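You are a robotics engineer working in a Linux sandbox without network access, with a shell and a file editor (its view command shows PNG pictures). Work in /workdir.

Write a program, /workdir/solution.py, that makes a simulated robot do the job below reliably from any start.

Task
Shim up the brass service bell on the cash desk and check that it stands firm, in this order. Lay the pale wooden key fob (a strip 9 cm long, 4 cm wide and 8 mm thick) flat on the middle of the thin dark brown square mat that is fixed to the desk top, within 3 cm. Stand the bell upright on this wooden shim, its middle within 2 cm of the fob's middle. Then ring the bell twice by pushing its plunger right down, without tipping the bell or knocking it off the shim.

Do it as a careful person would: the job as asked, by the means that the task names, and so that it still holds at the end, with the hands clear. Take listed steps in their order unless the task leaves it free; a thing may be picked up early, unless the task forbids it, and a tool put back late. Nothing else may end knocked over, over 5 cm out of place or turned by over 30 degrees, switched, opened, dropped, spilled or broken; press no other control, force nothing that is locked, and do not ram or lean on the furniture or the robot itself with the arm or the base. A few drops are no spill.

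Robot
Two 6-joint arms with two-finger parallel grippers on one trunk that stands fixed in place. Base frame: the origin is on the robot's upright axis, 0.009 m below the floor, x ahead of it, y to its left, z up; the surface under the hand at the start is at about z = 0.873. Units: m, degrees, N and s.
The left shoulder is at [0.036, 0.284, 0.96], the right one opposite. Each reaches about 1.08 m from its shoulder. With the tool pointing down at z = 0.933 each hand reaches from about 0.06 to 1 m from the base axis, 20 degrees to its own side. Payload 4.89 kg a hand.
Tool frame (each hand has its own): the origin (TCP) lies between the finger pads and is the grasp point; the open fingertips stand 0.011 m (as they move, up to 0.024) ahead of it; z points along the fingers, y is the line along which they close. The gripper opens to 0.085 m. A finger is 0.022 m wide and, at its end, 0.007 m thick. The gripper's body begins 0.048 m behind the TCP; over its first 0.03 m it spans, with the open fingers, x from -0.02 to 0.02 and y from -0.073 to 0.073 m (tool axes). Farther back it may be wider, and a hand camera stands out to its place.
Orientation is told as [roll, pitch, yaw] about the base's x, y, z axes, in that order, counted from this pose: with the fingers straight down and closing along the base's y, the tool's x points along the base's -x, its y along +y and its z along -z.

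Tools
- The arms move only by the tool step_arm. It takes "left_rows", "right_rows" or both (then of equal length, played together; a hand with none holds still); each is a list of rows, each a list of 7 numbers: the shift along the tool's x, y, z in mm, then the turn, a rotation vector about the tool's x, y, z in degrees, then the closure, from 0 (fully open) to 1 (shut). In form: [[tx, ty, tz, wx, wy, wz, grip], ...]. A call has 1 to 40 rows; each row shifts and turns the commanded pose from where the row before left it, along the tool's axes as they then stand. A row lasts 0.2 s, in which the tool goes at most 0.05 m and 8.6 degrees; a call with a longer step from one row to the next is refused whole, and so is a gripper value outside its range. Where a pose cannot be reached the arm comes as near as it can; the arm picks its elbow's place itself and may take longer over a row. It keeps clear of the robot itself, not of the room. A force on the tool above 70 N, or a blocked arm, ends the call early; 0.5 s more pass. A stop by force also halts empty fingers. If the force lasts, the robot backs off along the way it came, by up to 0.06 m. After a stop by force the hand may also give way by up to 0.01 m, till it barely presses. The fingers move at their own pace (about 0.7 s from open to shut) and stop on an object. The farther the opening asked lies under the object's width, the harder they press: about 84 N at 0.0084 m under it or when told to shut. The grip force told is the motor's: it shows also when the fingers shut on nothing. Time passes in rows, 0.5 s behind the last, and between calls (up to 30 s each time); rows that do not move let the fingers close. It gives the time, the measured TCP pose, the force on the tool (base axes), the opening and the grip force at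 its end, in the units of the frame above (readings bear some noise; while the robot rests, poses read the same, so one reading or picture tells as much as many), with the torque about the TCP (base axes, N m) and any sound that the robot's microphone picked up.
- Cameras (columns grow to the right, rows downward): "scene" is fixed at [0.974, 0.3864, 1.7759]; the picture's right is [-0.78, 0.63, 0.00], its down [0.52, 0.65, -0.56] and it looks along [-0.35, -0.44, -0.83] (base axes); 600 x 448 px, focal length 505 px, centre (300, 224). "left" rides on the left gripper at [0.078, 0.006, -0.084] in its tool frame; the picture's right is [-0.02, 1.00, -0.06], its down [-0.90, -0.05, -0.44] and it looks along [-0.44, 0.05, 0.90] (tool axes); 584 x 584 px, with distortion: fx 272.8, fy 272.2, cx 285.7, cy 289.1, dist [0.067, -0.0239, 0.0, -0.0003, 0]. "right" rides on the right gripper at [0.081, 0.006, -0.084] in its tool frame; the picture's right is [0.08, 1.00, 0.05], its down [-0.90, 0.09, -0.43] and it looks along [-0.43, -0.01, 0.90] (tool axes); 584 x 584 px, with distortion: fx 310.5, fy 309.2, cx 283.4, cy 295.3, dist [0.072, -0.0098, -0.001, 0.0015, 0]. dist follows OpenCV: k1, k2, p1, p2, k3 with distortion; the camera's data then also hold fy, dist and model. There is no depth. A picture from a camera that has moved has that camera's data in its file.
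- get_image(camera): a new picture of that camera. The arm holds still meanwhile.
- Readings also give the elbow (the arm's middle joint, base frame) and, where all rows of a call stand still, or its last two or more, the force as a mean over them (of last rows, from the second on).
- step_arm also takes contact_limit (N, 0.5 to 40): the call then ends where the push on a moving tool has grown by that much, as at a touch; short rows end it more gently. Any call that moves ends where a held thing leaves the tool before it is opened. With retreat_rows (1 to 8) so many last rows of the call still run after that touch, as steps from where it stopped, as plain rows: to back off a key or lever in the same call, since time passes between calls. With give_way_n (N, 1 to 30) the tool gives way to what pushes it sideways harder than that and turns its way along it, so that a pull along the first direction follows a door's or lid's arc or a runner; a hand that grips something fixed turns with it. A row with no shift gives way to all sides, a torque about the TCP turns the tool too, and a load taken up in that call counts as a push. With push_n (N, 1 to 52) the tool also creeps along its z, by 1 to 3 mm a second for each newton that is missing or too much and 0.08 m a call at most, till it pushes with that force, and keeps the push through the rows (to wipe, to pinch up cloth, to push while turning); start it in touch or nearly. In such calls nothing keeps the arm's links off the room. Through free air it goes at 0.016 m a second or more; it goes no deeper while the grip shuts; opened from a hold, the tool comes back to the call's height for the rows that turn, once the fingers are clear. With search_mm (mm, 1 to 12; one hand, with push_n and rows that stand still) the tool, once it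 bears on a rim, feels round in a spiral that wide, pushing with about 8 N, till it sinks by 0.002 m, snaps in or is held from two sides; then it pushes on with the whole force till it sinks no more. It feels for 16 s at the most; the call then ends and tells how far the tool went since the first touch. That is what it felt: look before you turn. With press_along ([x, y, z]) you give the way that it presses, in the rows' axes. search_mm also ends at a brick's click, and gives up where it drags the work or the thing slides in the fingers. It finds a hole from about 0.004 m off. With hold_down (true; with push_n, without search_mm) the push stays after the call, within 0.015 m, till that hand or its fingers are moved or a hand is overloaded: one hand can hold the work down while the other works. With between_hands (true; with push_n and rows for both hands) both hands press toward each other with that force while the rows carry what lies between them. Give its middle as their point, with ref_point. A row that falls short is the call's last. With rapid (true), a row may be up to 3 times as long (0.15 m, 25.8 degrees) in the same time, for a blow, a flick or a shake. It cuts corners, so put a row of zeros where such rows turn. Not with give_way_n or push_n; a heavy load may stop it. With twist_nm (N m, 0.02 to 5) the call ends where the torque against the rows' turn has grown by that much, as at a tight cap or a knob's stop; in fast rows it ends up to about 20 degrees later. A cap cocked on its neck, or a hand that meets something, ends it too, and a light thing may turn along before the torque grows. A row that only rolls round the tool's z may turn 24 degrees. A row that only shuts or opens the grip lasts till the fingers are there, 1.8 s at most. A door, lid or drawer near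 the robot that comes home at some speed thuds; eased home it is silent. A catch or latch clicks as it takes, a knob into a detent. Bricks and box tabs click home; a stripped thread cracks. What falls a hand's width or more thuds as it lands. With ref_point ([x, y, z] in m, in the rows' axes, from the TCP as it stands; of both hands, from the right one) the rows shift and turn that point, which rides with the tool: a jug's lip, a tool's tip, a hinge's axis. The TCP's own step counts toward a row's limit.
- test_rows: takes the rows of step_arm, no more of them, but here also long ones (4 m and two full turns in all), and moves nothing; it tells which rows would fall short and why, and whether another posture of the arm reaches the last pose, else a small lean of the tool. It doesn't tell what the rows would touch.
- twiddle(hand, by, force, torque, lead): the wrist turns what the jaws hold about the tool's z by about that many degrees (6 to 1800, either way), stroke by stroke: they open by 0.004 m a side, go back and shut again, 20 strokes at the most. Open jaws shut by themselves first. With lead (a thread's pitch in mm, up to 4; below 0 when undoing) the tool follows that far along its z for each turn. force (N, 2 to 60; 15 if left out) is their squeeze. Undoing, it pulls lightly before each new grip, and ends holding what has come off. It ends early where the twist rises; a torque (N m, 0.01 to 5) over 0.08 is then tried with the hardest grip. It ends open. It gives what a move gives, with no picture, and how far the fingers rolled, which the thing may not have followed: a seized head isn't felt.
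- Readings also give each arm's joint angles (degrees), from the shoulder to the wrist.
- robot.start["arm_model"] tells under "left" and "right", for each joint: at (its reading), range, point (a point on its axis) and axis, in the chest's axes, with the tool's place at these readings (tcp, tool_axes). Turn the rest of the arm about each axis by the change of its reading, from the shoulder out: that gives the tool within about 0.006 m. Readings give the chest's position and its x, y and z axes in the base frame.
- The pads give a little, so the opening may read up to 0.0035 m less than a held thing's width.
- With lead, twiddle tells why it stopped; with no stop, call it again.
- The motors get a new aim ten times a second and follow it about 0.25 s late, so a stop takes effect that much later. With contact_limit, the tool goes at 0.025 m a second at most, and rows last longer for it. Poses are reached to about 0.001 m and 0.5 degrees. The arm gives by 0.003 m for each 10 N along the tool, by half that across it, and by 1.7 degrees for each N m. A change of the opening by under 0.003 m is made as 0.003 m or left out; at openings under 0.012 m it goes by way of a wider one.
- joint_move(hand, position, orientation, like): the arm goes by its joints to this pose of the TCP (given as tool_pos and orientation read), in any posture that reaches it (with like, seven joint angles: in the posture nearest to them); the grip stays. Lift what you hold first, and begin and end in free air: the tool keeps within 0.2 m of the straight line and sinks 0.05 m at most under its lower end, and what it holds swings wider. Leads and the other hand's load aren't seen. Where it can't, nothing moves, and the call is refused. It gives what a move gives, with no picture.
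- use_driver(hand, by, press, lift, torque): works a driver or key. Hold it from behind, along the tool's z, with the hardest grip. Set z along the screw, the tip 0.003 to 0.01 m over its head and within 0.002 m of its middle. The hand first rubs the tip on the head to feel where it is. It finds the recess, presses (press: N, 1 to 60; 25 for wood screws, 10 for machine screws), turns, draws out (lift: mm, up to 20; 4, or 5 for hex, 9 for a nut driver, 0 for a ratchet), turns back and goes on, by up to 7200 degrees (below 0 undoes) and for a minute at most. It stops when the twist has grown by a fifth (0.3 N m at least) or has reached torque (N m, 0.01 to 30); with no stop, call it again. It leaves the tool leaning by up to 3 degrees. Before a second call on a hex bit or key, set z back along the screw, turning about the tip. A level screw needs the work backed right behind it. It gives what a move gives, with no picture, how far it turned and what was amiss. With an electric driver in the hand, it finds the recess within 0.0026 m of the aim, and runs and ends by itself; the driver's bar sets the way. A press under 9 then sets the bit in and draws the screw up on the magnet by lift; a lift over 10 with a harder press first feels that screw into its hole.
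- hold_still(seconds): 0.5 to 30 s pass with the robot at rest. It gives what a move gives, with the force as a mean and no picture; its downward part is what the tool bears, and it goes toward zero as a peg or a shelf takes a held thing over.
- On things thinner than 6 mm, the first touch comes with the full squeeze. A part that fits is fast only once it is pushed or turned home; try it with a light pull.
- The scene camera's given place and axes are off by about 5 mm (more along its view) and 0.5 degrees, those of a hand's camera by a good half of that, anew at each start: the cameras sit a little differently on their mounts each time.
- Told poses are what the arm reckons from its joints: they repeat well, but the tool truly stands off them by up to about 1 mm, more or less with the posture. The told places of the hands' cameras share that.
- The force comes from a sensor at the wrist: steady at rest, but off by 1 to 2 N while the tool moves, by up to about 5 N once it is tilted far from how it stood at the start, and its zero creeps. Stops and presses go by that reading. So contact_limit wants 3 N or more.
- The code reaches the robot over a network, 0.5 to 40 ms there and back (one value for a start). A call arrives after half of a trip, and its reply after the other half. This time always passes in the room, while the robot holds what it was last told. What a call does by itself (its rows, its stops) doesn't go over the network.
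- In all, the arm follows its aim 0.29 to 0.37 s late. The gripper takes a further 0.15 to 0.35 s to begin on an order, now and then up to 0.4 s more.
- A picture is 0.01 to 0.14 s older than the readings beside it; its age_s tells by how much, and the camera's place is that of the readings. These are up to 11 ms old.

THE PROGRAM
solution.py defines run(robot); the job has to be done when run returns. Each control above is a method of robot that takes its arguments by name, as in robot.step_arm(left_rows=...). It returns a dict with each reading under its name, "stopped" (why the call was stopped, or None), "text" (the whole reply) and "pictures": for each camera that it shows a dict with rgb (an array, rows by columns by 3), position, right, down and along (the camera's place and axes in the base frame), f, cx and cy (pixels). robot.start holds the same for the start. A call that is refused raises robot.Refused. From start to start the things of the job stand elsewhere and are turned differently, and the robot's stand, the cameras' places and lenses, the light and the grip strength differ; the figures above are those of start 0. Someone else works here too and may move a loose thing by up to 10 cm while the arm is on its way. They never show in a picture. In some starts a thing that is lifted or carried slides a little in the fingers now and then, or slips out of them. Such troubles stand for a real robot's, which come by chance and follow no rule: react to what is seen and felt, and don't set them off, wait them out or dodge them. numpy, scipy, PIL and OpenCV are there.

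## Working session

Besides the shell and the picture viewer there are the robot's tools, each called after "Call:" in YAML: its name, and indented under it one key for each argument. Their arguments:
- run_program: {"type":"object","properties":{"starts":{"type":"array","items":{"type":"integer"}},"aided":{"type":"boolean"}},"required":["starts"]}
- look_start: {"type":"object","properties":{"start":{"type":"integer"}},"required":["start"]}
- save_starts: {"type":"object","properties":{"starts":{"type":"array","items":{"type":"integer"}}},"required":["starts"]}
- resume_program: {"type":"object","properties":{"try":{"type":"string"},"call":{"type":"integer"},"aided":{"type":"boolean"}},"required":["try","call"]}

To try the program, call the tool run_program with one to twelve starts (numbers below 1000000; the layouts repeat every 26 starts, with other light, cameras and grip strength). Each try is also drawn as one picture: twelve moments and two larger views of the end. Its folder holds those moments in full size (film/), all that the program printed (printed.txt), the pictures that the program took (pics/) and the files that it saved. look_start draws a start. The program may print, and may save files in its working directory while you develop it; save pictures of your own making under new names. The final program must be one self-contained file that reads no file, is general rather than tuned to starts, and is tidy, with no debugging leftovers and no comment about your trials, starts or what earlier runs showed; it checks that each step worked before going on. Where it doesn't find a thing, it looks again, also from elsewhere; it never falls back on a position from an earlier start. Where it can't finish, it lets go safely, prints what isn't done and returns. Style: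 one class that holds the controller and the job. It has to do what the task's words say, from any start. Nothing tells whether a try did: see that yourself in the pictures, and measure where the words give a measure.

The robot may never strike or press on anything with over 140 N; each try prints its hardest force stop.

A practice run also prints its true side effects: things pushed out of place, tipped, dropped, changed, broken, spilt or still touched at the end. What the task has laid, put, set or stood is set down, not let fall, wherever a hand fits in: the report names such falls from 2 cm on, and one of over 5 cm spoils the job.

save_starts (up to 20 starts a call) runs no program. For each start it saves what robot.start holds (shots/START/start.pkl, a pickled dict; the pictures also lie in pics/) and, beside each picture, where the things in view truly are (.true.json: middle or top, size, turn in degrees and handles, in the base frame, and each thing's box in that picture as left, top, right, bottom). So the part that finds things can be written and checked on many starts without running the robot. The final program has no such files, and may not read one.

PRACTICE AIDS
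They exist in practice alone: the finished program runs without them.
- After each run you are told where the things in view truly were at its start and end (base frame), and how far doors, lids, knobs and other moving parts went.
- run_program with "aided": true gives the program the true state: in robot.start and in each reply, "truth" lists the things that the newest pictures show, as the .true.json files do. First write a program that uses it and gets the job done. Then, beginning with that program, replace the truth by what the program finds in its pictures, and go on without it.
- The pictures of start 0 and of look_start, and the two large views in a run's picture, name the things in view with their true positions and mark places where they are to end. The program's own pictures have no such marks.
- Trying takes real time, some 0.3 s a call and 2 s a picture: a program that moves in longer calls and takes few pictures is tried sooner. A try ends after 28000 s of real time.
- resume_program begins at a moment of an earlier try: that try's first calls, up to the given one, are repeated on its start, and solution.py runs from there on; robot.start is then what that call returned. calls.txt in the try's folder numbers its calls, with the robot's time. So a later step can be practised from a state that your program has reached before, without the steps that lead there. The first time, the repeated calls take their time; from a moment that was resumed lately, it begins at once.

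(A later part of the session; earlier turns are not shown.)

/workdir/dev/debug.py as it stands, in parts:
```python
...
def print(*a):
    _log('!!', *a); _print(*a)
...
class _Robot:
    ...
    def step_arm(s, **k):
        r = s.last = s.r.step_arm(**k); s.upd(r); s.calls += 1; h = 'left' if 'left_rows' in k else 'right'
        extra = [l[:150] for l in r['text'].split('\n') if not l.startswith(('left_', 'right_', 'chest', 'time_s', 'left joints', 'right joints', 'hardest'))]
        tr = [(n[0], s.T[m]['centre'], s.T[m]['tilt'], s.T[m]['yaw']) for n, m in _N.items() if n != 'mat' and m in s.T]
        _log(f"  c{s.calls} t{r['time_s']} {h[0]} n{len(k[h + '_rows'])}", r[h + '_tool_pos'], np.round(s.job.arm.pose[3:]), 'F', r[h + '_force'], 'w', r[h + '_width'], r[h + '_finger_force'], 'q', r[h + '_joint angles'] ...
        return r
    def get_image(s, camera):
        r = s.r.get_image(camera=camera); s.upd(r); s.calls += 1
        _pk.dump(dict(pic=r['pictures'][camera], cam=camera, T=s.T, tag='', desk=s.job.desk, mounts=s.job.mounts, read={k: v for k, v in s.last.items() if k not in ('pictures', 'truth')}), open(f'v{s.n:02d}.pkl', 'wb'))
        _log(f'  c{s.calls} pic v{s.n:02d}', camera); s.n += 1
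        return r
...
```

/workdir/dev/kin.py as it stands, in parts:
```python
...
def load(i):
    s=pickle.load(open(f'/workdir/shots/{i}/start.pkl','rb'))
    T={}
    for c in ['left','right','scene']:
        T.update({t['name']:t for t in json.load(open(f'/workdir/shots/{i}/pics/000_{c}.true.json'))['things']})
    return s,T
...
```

View /workdir/runs/016_start17/film.png

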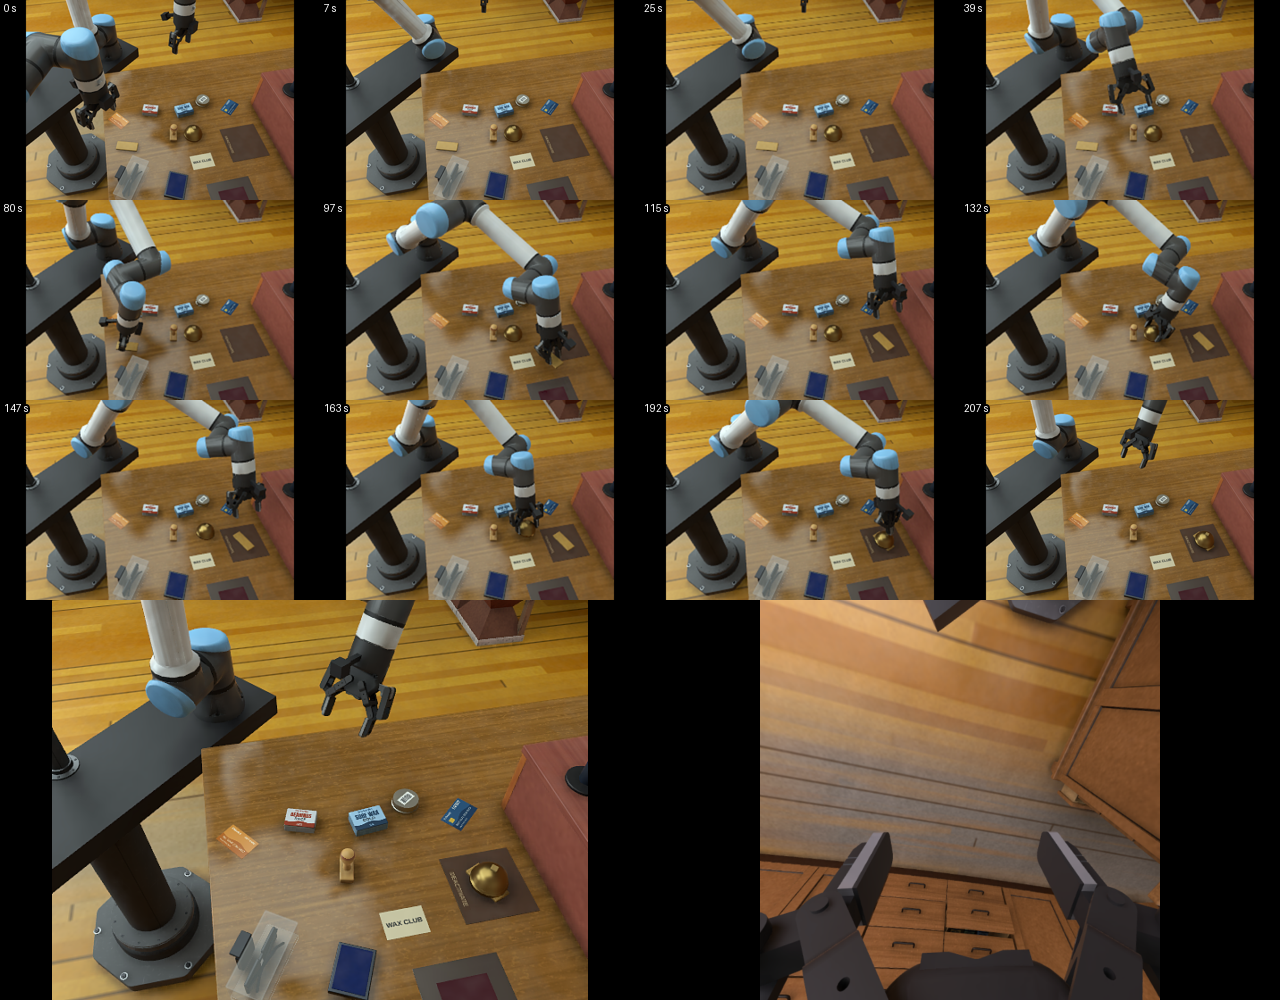

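View /workdir/runs/016_start25/film.png

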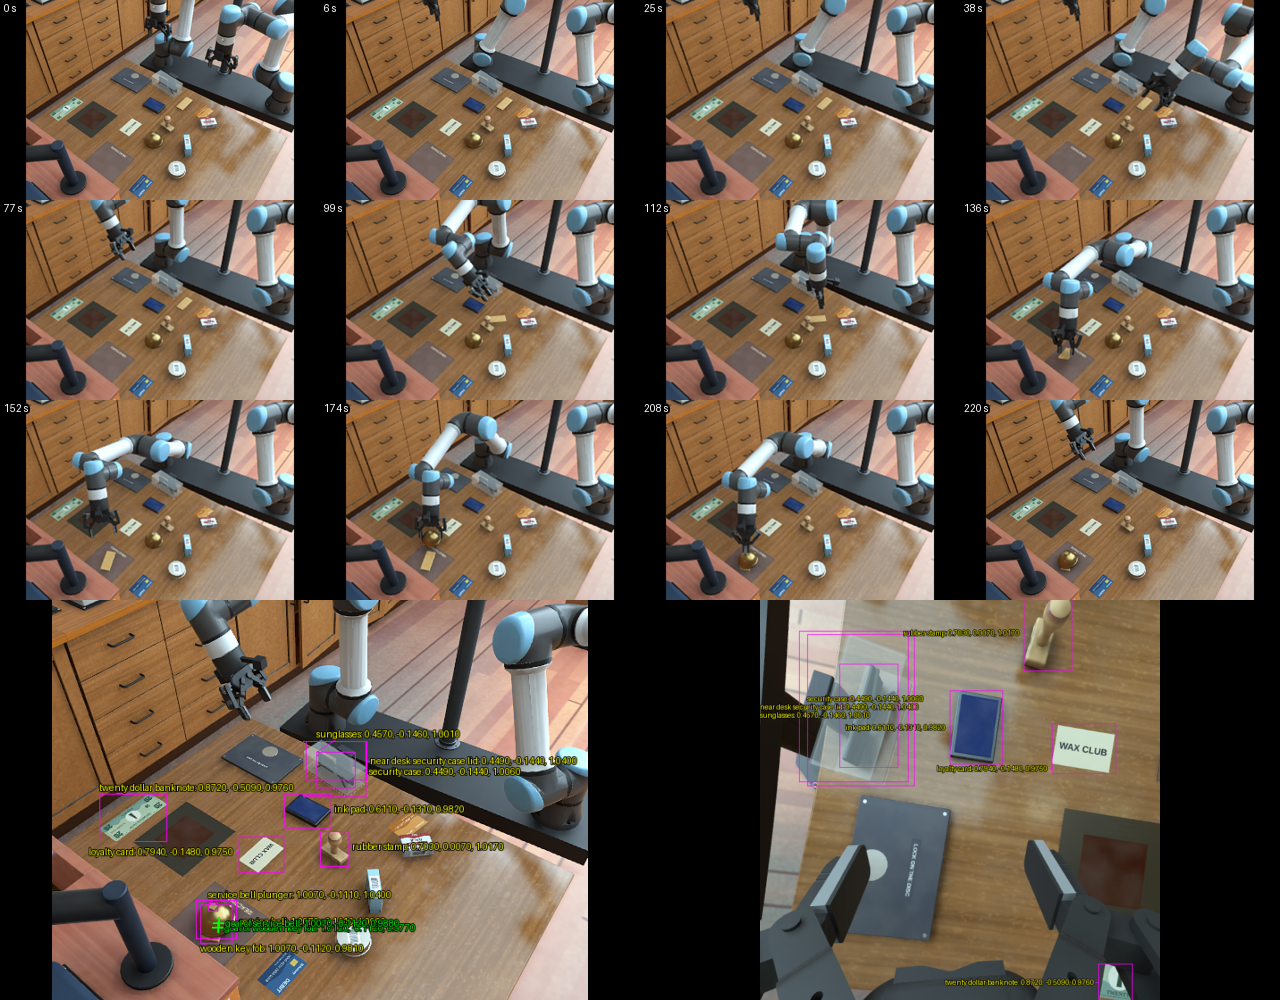

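```bash
cd /workdir/runs; for s in 17 25; do echo == $s; tail -32 016_start$s/calls.txt | cut -c1-220; ls 016_start$s 016_start$s/film; ls 016_start$s/pics | grep png | tail -8; done; ls 016_start16/pics | grep png | tail -8
```

```text
== 17
78 165.2 s step_arm
79 165.2 s get_image
80 167.3 s step_arm
81 167.3 s get_image
82 168.3 s step_arm
83 171.3 s step_arm
84 172.8 s step_arm
85 174.3 s step_arm
86 175.8 s step_arm
87 177.3 s step_arm
88 177.3 s get_image
89 178.6 s step_arm
90 178.6 s get_image
91 180.7 s step_arm
92 182.0 s step_arm
93 182.0 s get_image
94 184.3 s step_arm
95 185.8 s step_arm
96 188.3 s step_arm
97 189.6 s step_arm
98 191.1 s step_arm
99 192.2 s step_arm
100 194.7 s step_arm
101 196.1 s step_arm
102 197.6 s step_arm
103 198.7 s step_arm
104 200.6 s step_arm
105 202.3 s step_arm
106 202.3 s get_image
107 203.6 s step_arm
108 203.6 s get_image
109 207.2 s step_arm
016_start17:
calls.txt
film
film.png
pics
printed.txt
solution.py

016_start17/film:
00_0s.png
01_7s.png
02_25s.png
03_39s.png
04_80s.png
05_97s.png
06_115s.png
07_132s.png
08_147s.png
09_163s.png
10_192s.png
11_207s.png
093_left.png
098_left.png
100_left.png
108_left.png
110_left.png
114_left.png
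128_left.png
131_left.png
== 25
80 176.8 s step_arm
81 179.6 s step_arm
82 181.0 s step_arm
83 182.5 s step_arm
84 183.9 s step_arm
85 185.4 s step_arm
86 185.4 s get_image
87 186.7 s step_arm
88 186.7 s get_image
89 189.0 s step_arm
90 190.0 s step_arm
91 190.1 s get_image
92 192.1 s step_arm
93 193.6 s step_arm
94 196.1 s step_arm
95 197.3 s step_arm
96 198.6 s step_arm
97 199.8 s step_arm
98 201.5 s step_arm
99 202.6 s step_arm
100 205.0 s step_arm
101 206.3 s step_arm
102 207.5 s step_arm
103 208.8 s step_arm
104 210.4 s step_arm
105 211.5 s step_arm
106 213.5 s step_arm
107 215.0 s step_arm
108 215.0 s get_image
109 216.4 s step_arm
110 216.5 s get_image
111 220.0 s step_arm
016_start25:
calls.txt
film
film.png
pics
printed.txt
solution.py

016_start25/film:
00_0s.png
01_6s.png
02_25s.png
03_38s.png
04_77s.png
05_99s.png
06_112s.png
07_136s.png
08_152s.png
09_174s.png
10_208s.png
11_220s.png
092_right.png
097_right.png
099_right.png
107_right.png
109_right.png
112_right.png
131_right.png
133_right.png
072_right.png
076_right.png
079_right.png
087_right.png
089_right.png
092_right.png
107_right.png
109_right.png
```

```bash
cd /workdir && cp solution.py dev/final_016.py && md5sum solution.py runs/016_start17/solution.py && cat > solution.py <<'EOF'
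def run(robot):
    def tell(reply):
        for t in reply.get("truth", []):
            if any(w in str(t.get("name", t)) for w in ("bell", "fob", "deactivator")):
                print({k: v for k, v in t.items() if k not in ("box", "boxes", "size", "handles")})
    s = robot.start
    for k in ("left_tool_pos", "left_force", "right_tool_pos", "right_force"):
        print(k, s[k])
    print([l for l in s["text"].splitlines() if "sound" in l or "click" in l or "heard" in l])
    tell(s)
    hand = "left" if s["left_tool_pos"][0] > s["right_tool_pos"][0] else "right"
    print("-- hand camera")
    tell(robot.get_image(camera=hand))
EOF
```

```text
c5503d87cd103d98fe3f6f3d3eb69a9d  solution.py
c5503d87cd103d98fe3f6f3d3eb69a9d  runs/016_start17/solution.py
```

Call:
resume_program:
  try: "016_start17"
  call: 98
  aided: true

```text
start 17: the program ran to its end; ended at 191 s after 1 calls; force stops 0; side effects: the hand isn't clear of desk bell plunger; desk bell plunger was not taken as far as it goes; picture: runs/017_start17/film.png
truly, at the start (base frame, m): 
truly, at the end (base frame, m): 
truly, parts that move: service bell plunger slides from 0 (shut) to 3 (open) mm: -0 at the start, -0 to -0 on the way, -0 at the end; near desk security case lid turns from 0 (shut) to 105 (open) degrees: -0 at the start, -0 to -0 on the way, -0 at the end
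left_tool_pos [0.9314, 0.3036, 0.9531]
left_force [-1.1, -0.7, -0.5]
right_tool_pos [0.3209, -0.6002, 1.0977]
right_force [-0.7, -1.0, 0.5]
[]
-- hand camera
```

Call:
resume_program:
  try: "016_start25"
  call: 98
  aided: true

```text
start 25: the program ran to its end; ended at 202 s after 1 calls; force stops 0; side effects: the hand isn't clear of desk bell plunger; desk bell plunger was not taken as far as it goes; picture: runs/018_start25/film.png
truly, at the start (base frame, m): wooden key fob middle [0.513, -0.001, 0.979], turned -6.0 degrees; label deactivator pad top [1.012, -0.112, 0.977], turned -95.0 degrees; service bell middle [0.806, -0.005, 0.998], turned -88.0 degrees; service bell plunger middle [0.806, -0.005, 1.029], slid to -0.0 (shut 0.0, open 0.003); near desk security case lid middle [0.449, -0.144, 1.04], turned to -0.0 degrees (shut 0.0, open 105.0); gift card middle [0.511, 0.114, 0.975], turned -15.0 degrees; bearing box middle [0.572, 0.164, 0.988], turned -49.0 degrees; sunglasses middle [0.457, -0.146, 1.001], turned -102.0 degrees; security case middle [0.449, -0.144, 1.006], turned -102.0 degrees; ink pad middle [0.612, -0.13, 0.982], turned -93.0 degrees; rubber stamp middle [0.703, 0.007, 1.017], turned -101.0 degrees; surf wax box middle [0.763, 0.148, 1.004], turned 35.0 degrees
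truly, at the end (base frame, m): 
truly, parts that move: service bell plunger slides from 0 (shut) to 3 (open) mm: -0 at the start, -0 to -0 on the way, -0 at the end; near desk security case lid turns from 0 (shut) to 105 (open) degrees: -0 at the start, -0 to -0 on the way, -0 at the end
left_tool_pos [0.3203, 0.5998, 1.2315]
left_force [-0.5, 0.0, -0.1]
right_tool_pos [1.0013, -0.1157, 1.083]
right_force [-0.1, -0.8, 0.2]
[]
-- hand camera
```

```bash
cd /workdir && md5sum dev/final_016.py && tail -22 runs/016_start19/calls.txt && cat > solution.py <<'EOF'
import numpy as np
from scipy.spatial.transform import Rotation

def run(robot):
    s = robot.start
    hand = "left" if s["left_tool_pos"][0] > s["right_tool_pos"][0] else "right"
    axes = Rotation.from_euler("xyz", s[hand + "_orientation"], degrees=True).as_matrix() * [-1, 1, -1]
    z0 = s[hand + "_tool_pos"][2]
    def tell(tag, r):
        print(tag, "z %.1f mm" % (1000 * (r[hand + "_tool_pos"][2] - z0)), "Fz", r[hand + "_force"][2],
              "CLICK" * ("click" in r["text"]))
    def go(mm):
        row = (np.array([0, 0, mm]) @ axes).tolist() + [0, 0, 0, 1.0]
        tell("%+.1f" % mm, robot.step_arm(**{hand + "_rows": [row] + [[0] * 6 + [1.0]] * 2}))
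    tell("as left", s)
    for mm in (-4, 4):
        go(mm)
    for _ in range(16):
        go(1.5)
EOF
```

```text
c5503d87cd103d98fe3f6f3d3eb69a9d  dev/final_016.py
72 155.3 s get_image
73 156.8 s step_arm
74 156.8 s get_image
75 158.8 s step_arm
76 160.1 s step_arm
77 160.1 s get_image
78 162.0 s step_arm
79 163.4 s step_arm
80 165.9 s step_arm
81 167.2 s step_arm
82 168.7 s step_arm
83 169.8 s step_arm
84 172.3 s step_arm
85 173.5 s step_arm
86 175.0 s step_arm
87 176.1 s step_arm
88 178.2 s step_arm
89 179.9 s step_arm
90 179.9 s get_image
91 181.2 s step_arm
92 181.2 s get_image
93 184.6 s step_arm
```

Call:
resume_program:
  try: "016_start17"
  call: 97

```text
start 17: the program ran to its end; ended at 213 s after 18 calls; force stops 0; side effects: the hand isn't clear of desk bell plunger; desk bell plunger was not taken as far as it goes; picture: runs/019_start17/film.png
truly, at the start (base frame, m): 
truly, at the end (base frame, m): 
truly, parts that move: service bell plunger slides from 0 (shut) to 3 (open) mm: -0 at the start, -0 to -0 on the way, -0 at the end; near desk security case lid turns from 0 (shut) to 105 (open) degrees: -0 at the start, -0 to -0 on the way, -0 at the end
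as left z 0.0 mm Fz 17.5 
-4.0 z -0.1 mm Fz 23.6 
+4.0 z -0.1 mm Fz 19.2 
+1.5 z 0.2 mm Fz 16.3 
+1.5 z 0.2 mm Fz 14.9 
+1.5 z 0.3 mm Fz 11.7 
+1.5 z 0.3 mm Fz 9.9 
+1.5 z 0.4 mm Fz 7.4 
+1.5 z 0.5 mm Fz 6.0 
+1.5 z 1.6 mm Fz 4.1 
+1.5 z 2.4 mm Fz 3.3 
+1.5 z 2.7 mm Fz 2.2 
+1.5 z 3.7 mm Fz -0.4 
+1.5 z 5.7 mm Fz -0.1 
+1.5 z 6.6 mm Fz -0.4 
+1.5 z 8.7 mm Fz -0.4 
+1.5 z 9.6 mm Fz -0.4 
+1.5 z 11.7 mm Fz -0.2 
+1.5 z 12.6 mm Fz -0.2
```

Call:
resume_program:
  try: "016_start25"
  call: 97

```text
start 25: the program ran to its end; ended at 222 s after 18 calls; force stops 0; side effects: the hand isn't clear of desk bell plunger; desk bell plunger was not taken as far as it goes; picture: runs/020_start25/film.png
truly, at the start (base frame, m): wooden key fob middle [0.513, -0.001, 0.979], turned -6.0 degrees; label deactivator pad top [1.012, -0.112, 0.977], turned -95.0 degrees; service bell middle [0.806, -0.005, 0.998], turned -88.0 degrees; service bell plunger middle [0.806, -0.005, 1.029], slid to -0.0 (shut 0.0, open 0.003); near desk security case lid middle [0.449, -0.144, 1.04], turned to -0.0 degrees (shut 0.0, open 105.0); gift card middle [0.511, 0.114, 0.975], turned -15.0 degrees; bearing box middle [0.572, 0.164, 0.988], turned -49.0 degrees; sunglasses middle [0.457, -0.146, 1.001], turned -102.0 degrees; security case middle [0.449, -0.144, 1.006], turned -102.0 degrees; ink pad middle [0.612, -0.13, 0.982], turned -93.0 degrees; rubber stamp middle [0.703, 0.007, 1.017], turned -101.0 degrees; surf wax box middle [0.763, 0.148, 1.004], turned 35.0 degrees
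truly, at the end (base frame, m): 
truly, parts that move: service bell plunger slides from 0 (shut) to 3 (open) mm: -0 at the start, -0 to -0 on the way, -0 at the end; near desk security case lid turns from 0 (shut) to 105 (open) degrees: -0 at the start, -0 to -0 on the way, -0 at the end
as left z 0.0 mm Fz 24.5 
-4.0 z -0.2 mm Fz 30.5 
+4.0 z 0.0 mm Fz 24.7 
+1.5 z 0.0 mm Fz 23.4 
+1.5 z 0.4 mm Fz 20.9 
+1.5 z 0.9 mm Fz 19.4 
+1.5 z 1.2 mm Fz 18.2 
+1.5 z 1.4 mm Fz 17.2 
+1.5 z 1.6 mm Fz 15.5 
+1.5 z 2.5 mm Fz 13.1 
+1.5 z 2.9 mm Fz 11.2 
+1.5 z 3.1 mm Fz 10.2 
+1.5 z 3.4 mm Fz 8.6 
+1.5 z 3.6 mm Fz 7.9 
+1.5 z 3.8 mm Fz 6.5 
+1.5 z 3.9 mm Fz 3.8 
+1.5 z 4.1 mm Fz 3.1 
+1.5 z 4.2 mm Fz 1.3 
+1.5 z 6.0 mm Fz 0.7
```

Call:
resume_program:
  try: "016_start17"
  call: 101

```text
start 17: the program ran to its end; ended at 219 s after 18 calls; force stops 0; side effects: the hand isn't clear of desk bell plunger; picture: runs/021_start17/film.png
truly, at the start (base frame, m): 
truly, at the end (base frame, m): 
as left z 0.0 mm Fz 17.4 
-4.0 z -0.1 mm Fz 23.7 
+4.0 z 0.0 mm Fz 17.8 
+1.5 z 0.0 mm Fz 15.9 
+1.5 z 0.1 mm Fz 13.0 
+1.5 z 0.1 mm Fz 11.5 
+1.5 z 0.2 mm Fz 8.5 
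+1.5 z 0.2 mm Fz 6.8 
+1.5 z 0.4 mm Fz 5.5 
+1.5 z 1.9 mm Fz 4.0 
+1.5 z 2.8 mm Fz 2.6 
+1.5 z 3.3 mm Fz 1.8 
+1.5 z 4.0 mm Fz -0.1 
+1.5 z 5.8 mm Fz -0.3 
+1.5 z 7.2 mm Fz 0.0 
+1.5 z 8.4 mm Fz -0.3 
+1.5 z 10.4 mm Fz -0.4 
+1.5 z 11.5 mm Fz -0.1 
+1.5 z 13.3 mm Fz -0.4
```

Call:
resume_program:
  try: "016_start25"
  call: 103

```text
start 25: the program ran to its end; ended at 231 s after 18 calls; force stops 0; side effects: the hand isn't clear of desk bell; picture: runs/022_start25/film.png
truly, at the start (base frame, m): wooden key fob middle [0.513, -0.001, 0.979], turned -6.0 degrees; label deactivator pad top [1.012, -0.112, 0.977], turned -95.0 degrees; service bell middle [0.806, -0.005, 0.998], turned -88.0 degrees; service bell plunger middle [0.806, -0.005, 1.029], slid to -0.0 (shut 0.0, open 0.003); near desk security case lid middle [0.449, -0.144, 1.04], turned to -0.0 degrees (shut 0.0, open 105.0); gift card middle [0.511, 0.114, 0.975], turned -15.0 degrees; bearing box middle [0.572, 0.164, 0.988], turned -49.0 degrees; sunglasses middle [0.457, -0.146, 1.001], turned -102.0 degrees; security case middle [0.449, -0.144, 1.006], turned -102.0 degrees; ink pad middle [0.612, -0.13, 0.982], turned -93.0 degrees; rubber stamp middle [0.703, 0.007, 1.017], turned -101.0 degrees; surf wax box middle [0.763, 0.148, 1.004], turned 35.0 degrees
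truly, at the end (base frame, m): 
truly, parts that move: service bell plunger slides from 0 (shut) to 3 (open) mm: -0 at the start, -0 to -0 on the way, -0 at the end; near desk security case lid turns from 0 (shut) to 105 (open) degrees: -0 at the start, -0 to -0 on the way, -0 at the end
as left z 0.0 mm Fz 24.0 
-4.0 z -0.2 mm Fz 30.7 
+4.0 z 0.0 mm Fz 24.8 
+1.5 z 0.0 mm Fz 23.3 
+1.5 z 0.3 mm Fz 21.0 
+1.5 z 0.8 mm Fz 19.7 
+1.5 z 1.1 mm Fz 18.4 
+1.5 z 1.4 mm Fz 17.2 
+1.5 z 1.8 mm Fz 14.2 
+1.5 z 2.2 mm Fz 12.9 
+1.5 z 2.5 mm Fz 11.8 
+1.5 z 2.8 mm Fz 10.7 
+1.5 z 3.1 mm Fz 9.4 
+1.5 z 3.4 mm Fz 8.1 
+1.5 z 3.8 mm Fz 6.3 
+1.5 z 3.9 mm Fz 3.6 
+1.5 z 4.0 mm Fz 3.1 
+1.5 z 4.9 mm Fz 0.3 
+1.5 z 6.0 mm Fz 0.7
```

Call:
resume_program:
  try: "016_start19"
  call: 81

```text
start 19: the program ran to its end; ended at 190 s after 18 calls; force stops 0; side effects: the hand isn't clear of desk bell plunger; desk bell plunger was not taken as far as it goes; picture: runs/023_start19/film.png
truly, at the start (base frame, m): wooden key fob middle [0.569, -0.122, 0.892], turned 48.0 degrees; label deactivator pad top [0.912, 0.179, 0.89], turned -41.0 degrees; service bell middle [0.732, 0.089, 0.91], turned -57.0 degrees; service bell plunger middle [0.732, 0.089, 0.938], slid to -0.0 (shut 0.0, open 0.003); gift card middle [0.481, -0.079, 0.889], turned 49.0 degrees; near desk security case lid middle [0.656, -0.212, 0.947], turned to -0.0 degrees (shut 0.0, open 105.0); bearing box middle [0.534, 0.018, 0.9], turned 29.0 degrees; sunglasses middle [0.662, -0.208, 0.915], turned -59.0 degrees; surf wax box middle [0.622, 0.096, 0.902], turned 102.0 degrees; security case middle [0.656, -0.212, 0.916], turned -59.0 degrees; sunblock tin middle [0.7, 0.217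, 0.9], turned -60.0 degrees; rubber stamp middle [0.67, -0.036, 0.926], turned -35.0 degrees; bank card middle [0.772, 0.333, 0.889], turned -1.0 degrees
truly, at the end (base frame, m): wooden key fob middle [0.912, 0.179, 0.894], turned 47.0 degrees; label deactivator pad top [0.912, 0.179, 0.89], turned -41.0 degrees; service bell middle [0.912, 0.179, 0.919], turned -57.0 degrees; loyalty card middle [0.823, 0.001, 0.889], turned 49.0 degrees; bank card middle [0.772, 0.333, 0.889], turned -1.0 degrees; sunblock tin middle [0.7, 0.217, 0.9], turned -60.0 degrees; surf wax box middle [0.622, 0.096, 0.902], turned 102.0 degrees; ink pad middle [0.791, -0.106, 0.895], turned -51.0 degrees; rubber stamp middle [0.67, -0.036, 0.926], turned -35.0 degrees; bearing box middle [0.534, 0.018, 0.9], turned 29.0 degrees; near desk top drawer middle [0.905, -0.201, 0.747], slid to 0.0473 (shut 0.0, open 0.386)
truly, parts that move: service bell plunger slides from 0 (shut) to 3 (open) mm: -0 at the start, -0 to 2.9 on the way, -0 at the end; near desk security case lid turns from 0 (shut) to 105 (open) degrees: -0 at the start, -0 to -0 on the way, -0 at the end; near desk top drawer slides from 0 (shut) to 386 (open) mm: 47.3 at the start, 47.3 to 47.3 on the way, 47.3 at the end
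as left z 0.0 mm Fz 17.5 
-4.0 z -0.1 mm Fz 23.8 
+4.0 z 0.0 mm Fz 18.1 
+1.5 z 0.0 mm Fz 14.9 
+1.5 z 0.1 mm Fz 13.2 
+1.5 z 0.1 mm Fz 10.0 
+1.5 z 0.2 mm Fz 8.3 
+1.5 z 0.3 mm Fz 5.5 
+1.5 z 0.7 mm Fz 4.8 
+1.5 z 1.5 mm Fz 3.5 
+1.5 z 2.3 mm Fz 2.3 
+1.5 z 3.0 mm Fz 1.9 
+1.5 z 4.3 mm Fz -0.4 
+1.5 z 6.2 mm Fz -0.5 
+1.5 z 7.1 mm Fz -0.6 
+1.5 z 9.4 mm Fz 0.0 
+1.5 z 10.5 mm Fz 0.4 
+1.5 z 12.3 mm Fz -0.2 
+1.5 z 13.4 mm Fz 0.0
```

```bash
cd /workdir && cp dev/final_016.py solution.py && md5sum solution.py runs/016_start16/solution.py && ls runs/016_start17/pics | grep png | tr '\n' ' '; echo; ls runs/016_start16/pics | grep png | tr '\n' ' '; echo; cat runs/016_start17/pics/131_left.json; cat > dev/t20.py <<'EOF'
import json,cv2,numpy as np,sys
def top(path,mid,z):
    c=json.load(open(path+'.json'));im=cv2.imread(path+'.png')
    R=np.array([c['right'],c['down'],c['along']]);p=np.array(c['position'])
    s=np.arange(-240,240)*.0005
    X,Y=np.meshgrid(mid[0]-s,mid[1]-s,indexing='ij');P=np.stack([X,Y,0*X+z],-1).reshape(-1,3)
    K=np.array([[c['f'],0,c['cx']],[0,c.get('fy',c['f']),c['cy']],[0,0,1]])
    px=cv2.projectPoints((P-p)@R.T,np.zeros(3),np.zeros(3),K,np.array(c.get('dist',[0]*5),float))[0].reshape(480,480,2).astype(np.float32)
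    o=cv2.remap(im,px,None,cv2.INTER_CUBIC)
    for r,col in((40,(0,255,0)),(60,(255,255,0))):cv2.circle(o,(240,240),r,col,1)
    cv2.drawMarker(o,(240,240),(0,0,255));cv2.putText(o,path[18:],(5,15),0,.5,(255,255,255))
    return o
if __name__=='__main__':
    rows=eval(sys.argv[1])
    cv2.imwrite('/workdir/dev/meas.png',np.vstack([np.hstack([top('/workdir/runs/'+a,m,z) for a,m,z in r]) for r in rows]))
EOF
```

```text
c5503d87cd103d98fe3f6f3d3eb69a9d  solution.py
c5503d87cd103d98fe3f6f3d3eb69a9d  runs/016_start16/solution.py
000_left.png 000_right.png 000_scene.png 001_left.png 002_right.png 006_scene.png 008_right.png 011_right.png 013_right.png 015_right.png 018_right.png 024_left.png 027_left.png 029_left.png 031_left.png 034_left.png 037_left.png 041_left.png 059_left.png 062_left.png 064_left.png 067_left.png 069_left.png 079_left.png 081_left.png 083_left.png 086_left.png 088_left.png 091_left.png 093_left.png 098_left.png 100_left.png 108_left.png 110_left.png 114_left.png 128_left.png 131_left.png 
000_left.png 000_right.png 000_scene.png 001_left.png 002_right.png 006_scene.png 008_right.png 011_right.png 013_right.png 015_right.png 018_right.png 024_left.png 027_left.png 029_left.png 031_left.png 034_left.png 041_right.png 045_right.png 062_right.png 064_right.png 067_right.png 069_right.png 072_right.png 076_right.png 079_right.png 087_right.png 089_right.png 092_right.png 107_right.png 109_right.png 
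{"position": [0.9207, 0.3122, 1.1202], "right": [-0.5899, -0.8072, 0.0203], "down": [-0.8043, 0.5852, -0.1026], "along": [0.071, -0.0769, -0.9946], "f": 316.2, "cx": 276.6, "cy": 290.1, "fy": 316.2, "dist": [0.1, -0.0249, -0.0008, -0.0002, 0], "model": "radial", "age_s": 0.042}
```

Call:
save_starts:
  starts: [17]

```text
shots/17: start.pkl, 
```

```bash
cd /workdir && ls shots/17 shots/17/pics; cat shots/17/pics/*.true.json | head -c 600; python3 - <<'EOF'
import json,numpy as np
for n in ('059_left','062_left','128_left','131_left'):
    c=json.load(open(f'/workdir/runs/016_start17/pics/{n}.json'));print(n,c['position'],c['along'])
EOF
cd dev; python3 t20.py "[[('016_start17/pics/062_left',(.933,.300),.872),('016_start17/pics/128_left',(.933,.300),.872),('016_start17/pics/131_left',(.933,.300),.872)],[('016_start16/pics/064_right',(.951,-.005),.882),('016_start16/pics/107_right',(.951,-.005),.882),('016_start16/pics/109_right',(.951,-.005),.882)]]"
```

```text
shots/17:
pics
start.pkl

shots/17/pics:
000_left.json
000_left.png
000_right.json
000_right.png
000_scene.json
000_scene.png
059_left [0.8565, 0.3551, 1.1199] [0.0692, -0.0785, -0.9945]
062_left [0.924, 0.3117, 1.1198] [0.0677, -0.078, -0.9947]
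128_left [0.8524, 0.3557, 1.1202] [0.0728, -0.0774, -0.9944]
131_left [0.9207, 0.3122, 1.1202] [0.071, -0.0769, -0.9946]cat: 'shots/17/pics/*.true.json': No such file or directory
```

View /workdir/dev/meas.png

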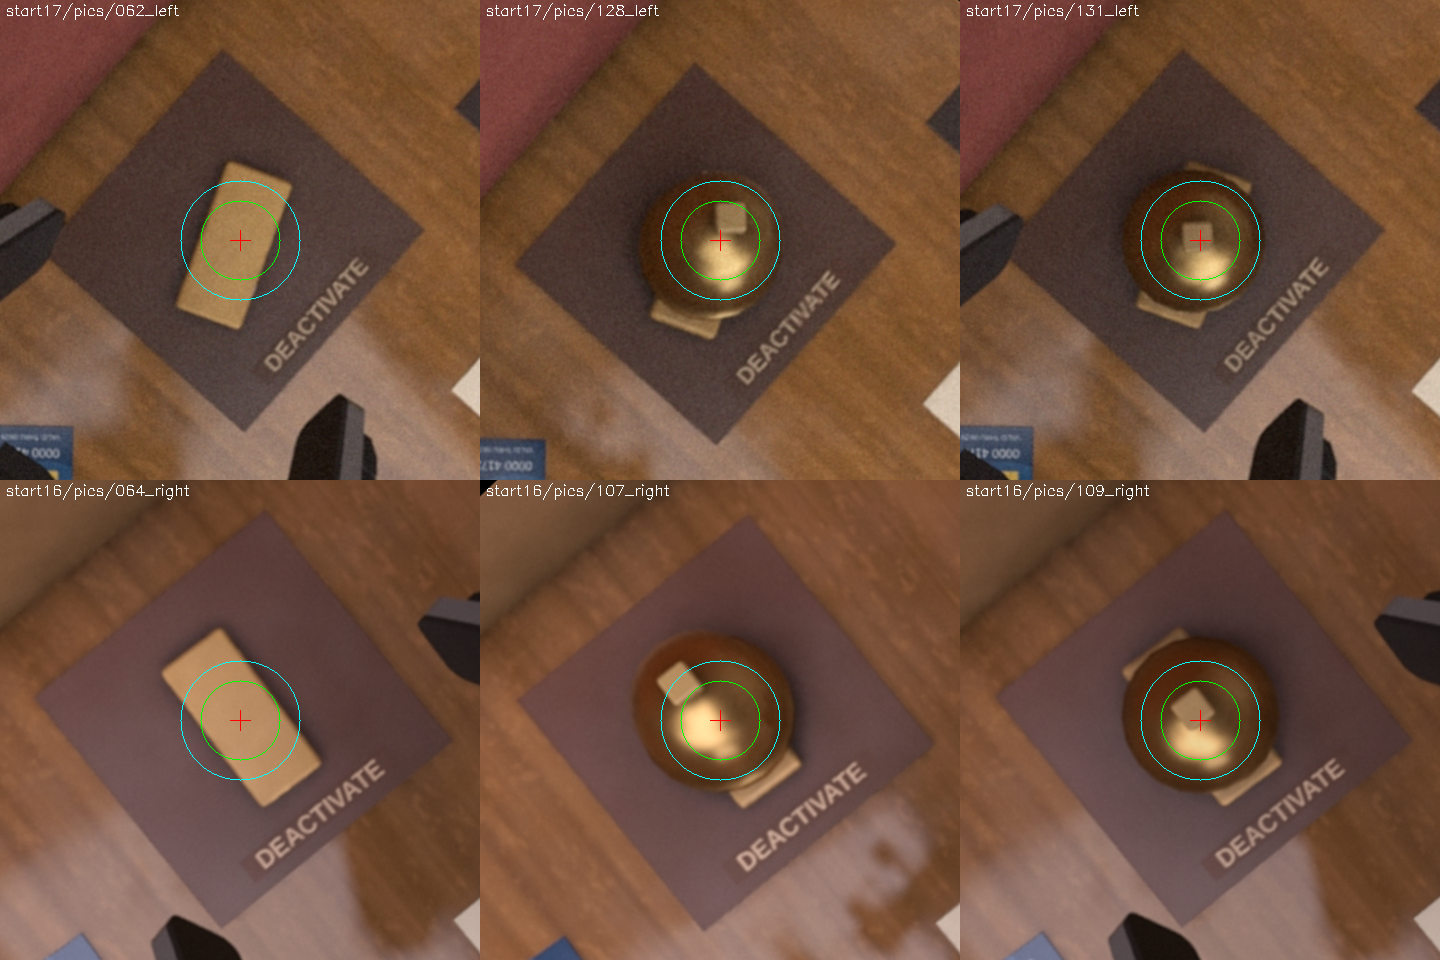

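```bash
cd /workdir && md5sum solution.py runs/015_start*/solution.py runs/016_start*/solution.py | cut -c1-32 | sort | uniq -c; python3 -c "import ast;t=ast.parse(open('solution.py').read());print([n.name for n in t.body if isinstance(n,ast.ClassDef)], t.body[-1].name)"; grep -cE 'truth|pickle|open\(|np\.save|imwrite' solution.py; cat runs/015_start*/printed.txt runs/016_start*/printed.txt | sort | uniq -c; grep -l slipped runs/015_start*/printed.txt runs/016_start*/printed.txt
```

```text
     15 c5503d87cd103d98fe3f6f3d3eb69a9d
['BellShimmer'] run
0
     14 Done: the bell is shimmed and has rung twice.
      1 Trouble: the bell has moved.
      1 Trouble: the bell is not where it was.
      4 Trouble: the bell slipped out of the fingers.
      3 Trouble: the fingers did not get down beside the fob.
      3 Trouble: the fob slipped out of the fingers.
runs/016_start17/printed.txt
runs/016_start20/printed.txt
runs/016_start24/printed.txt
runs/016_start25/printed.txt
```

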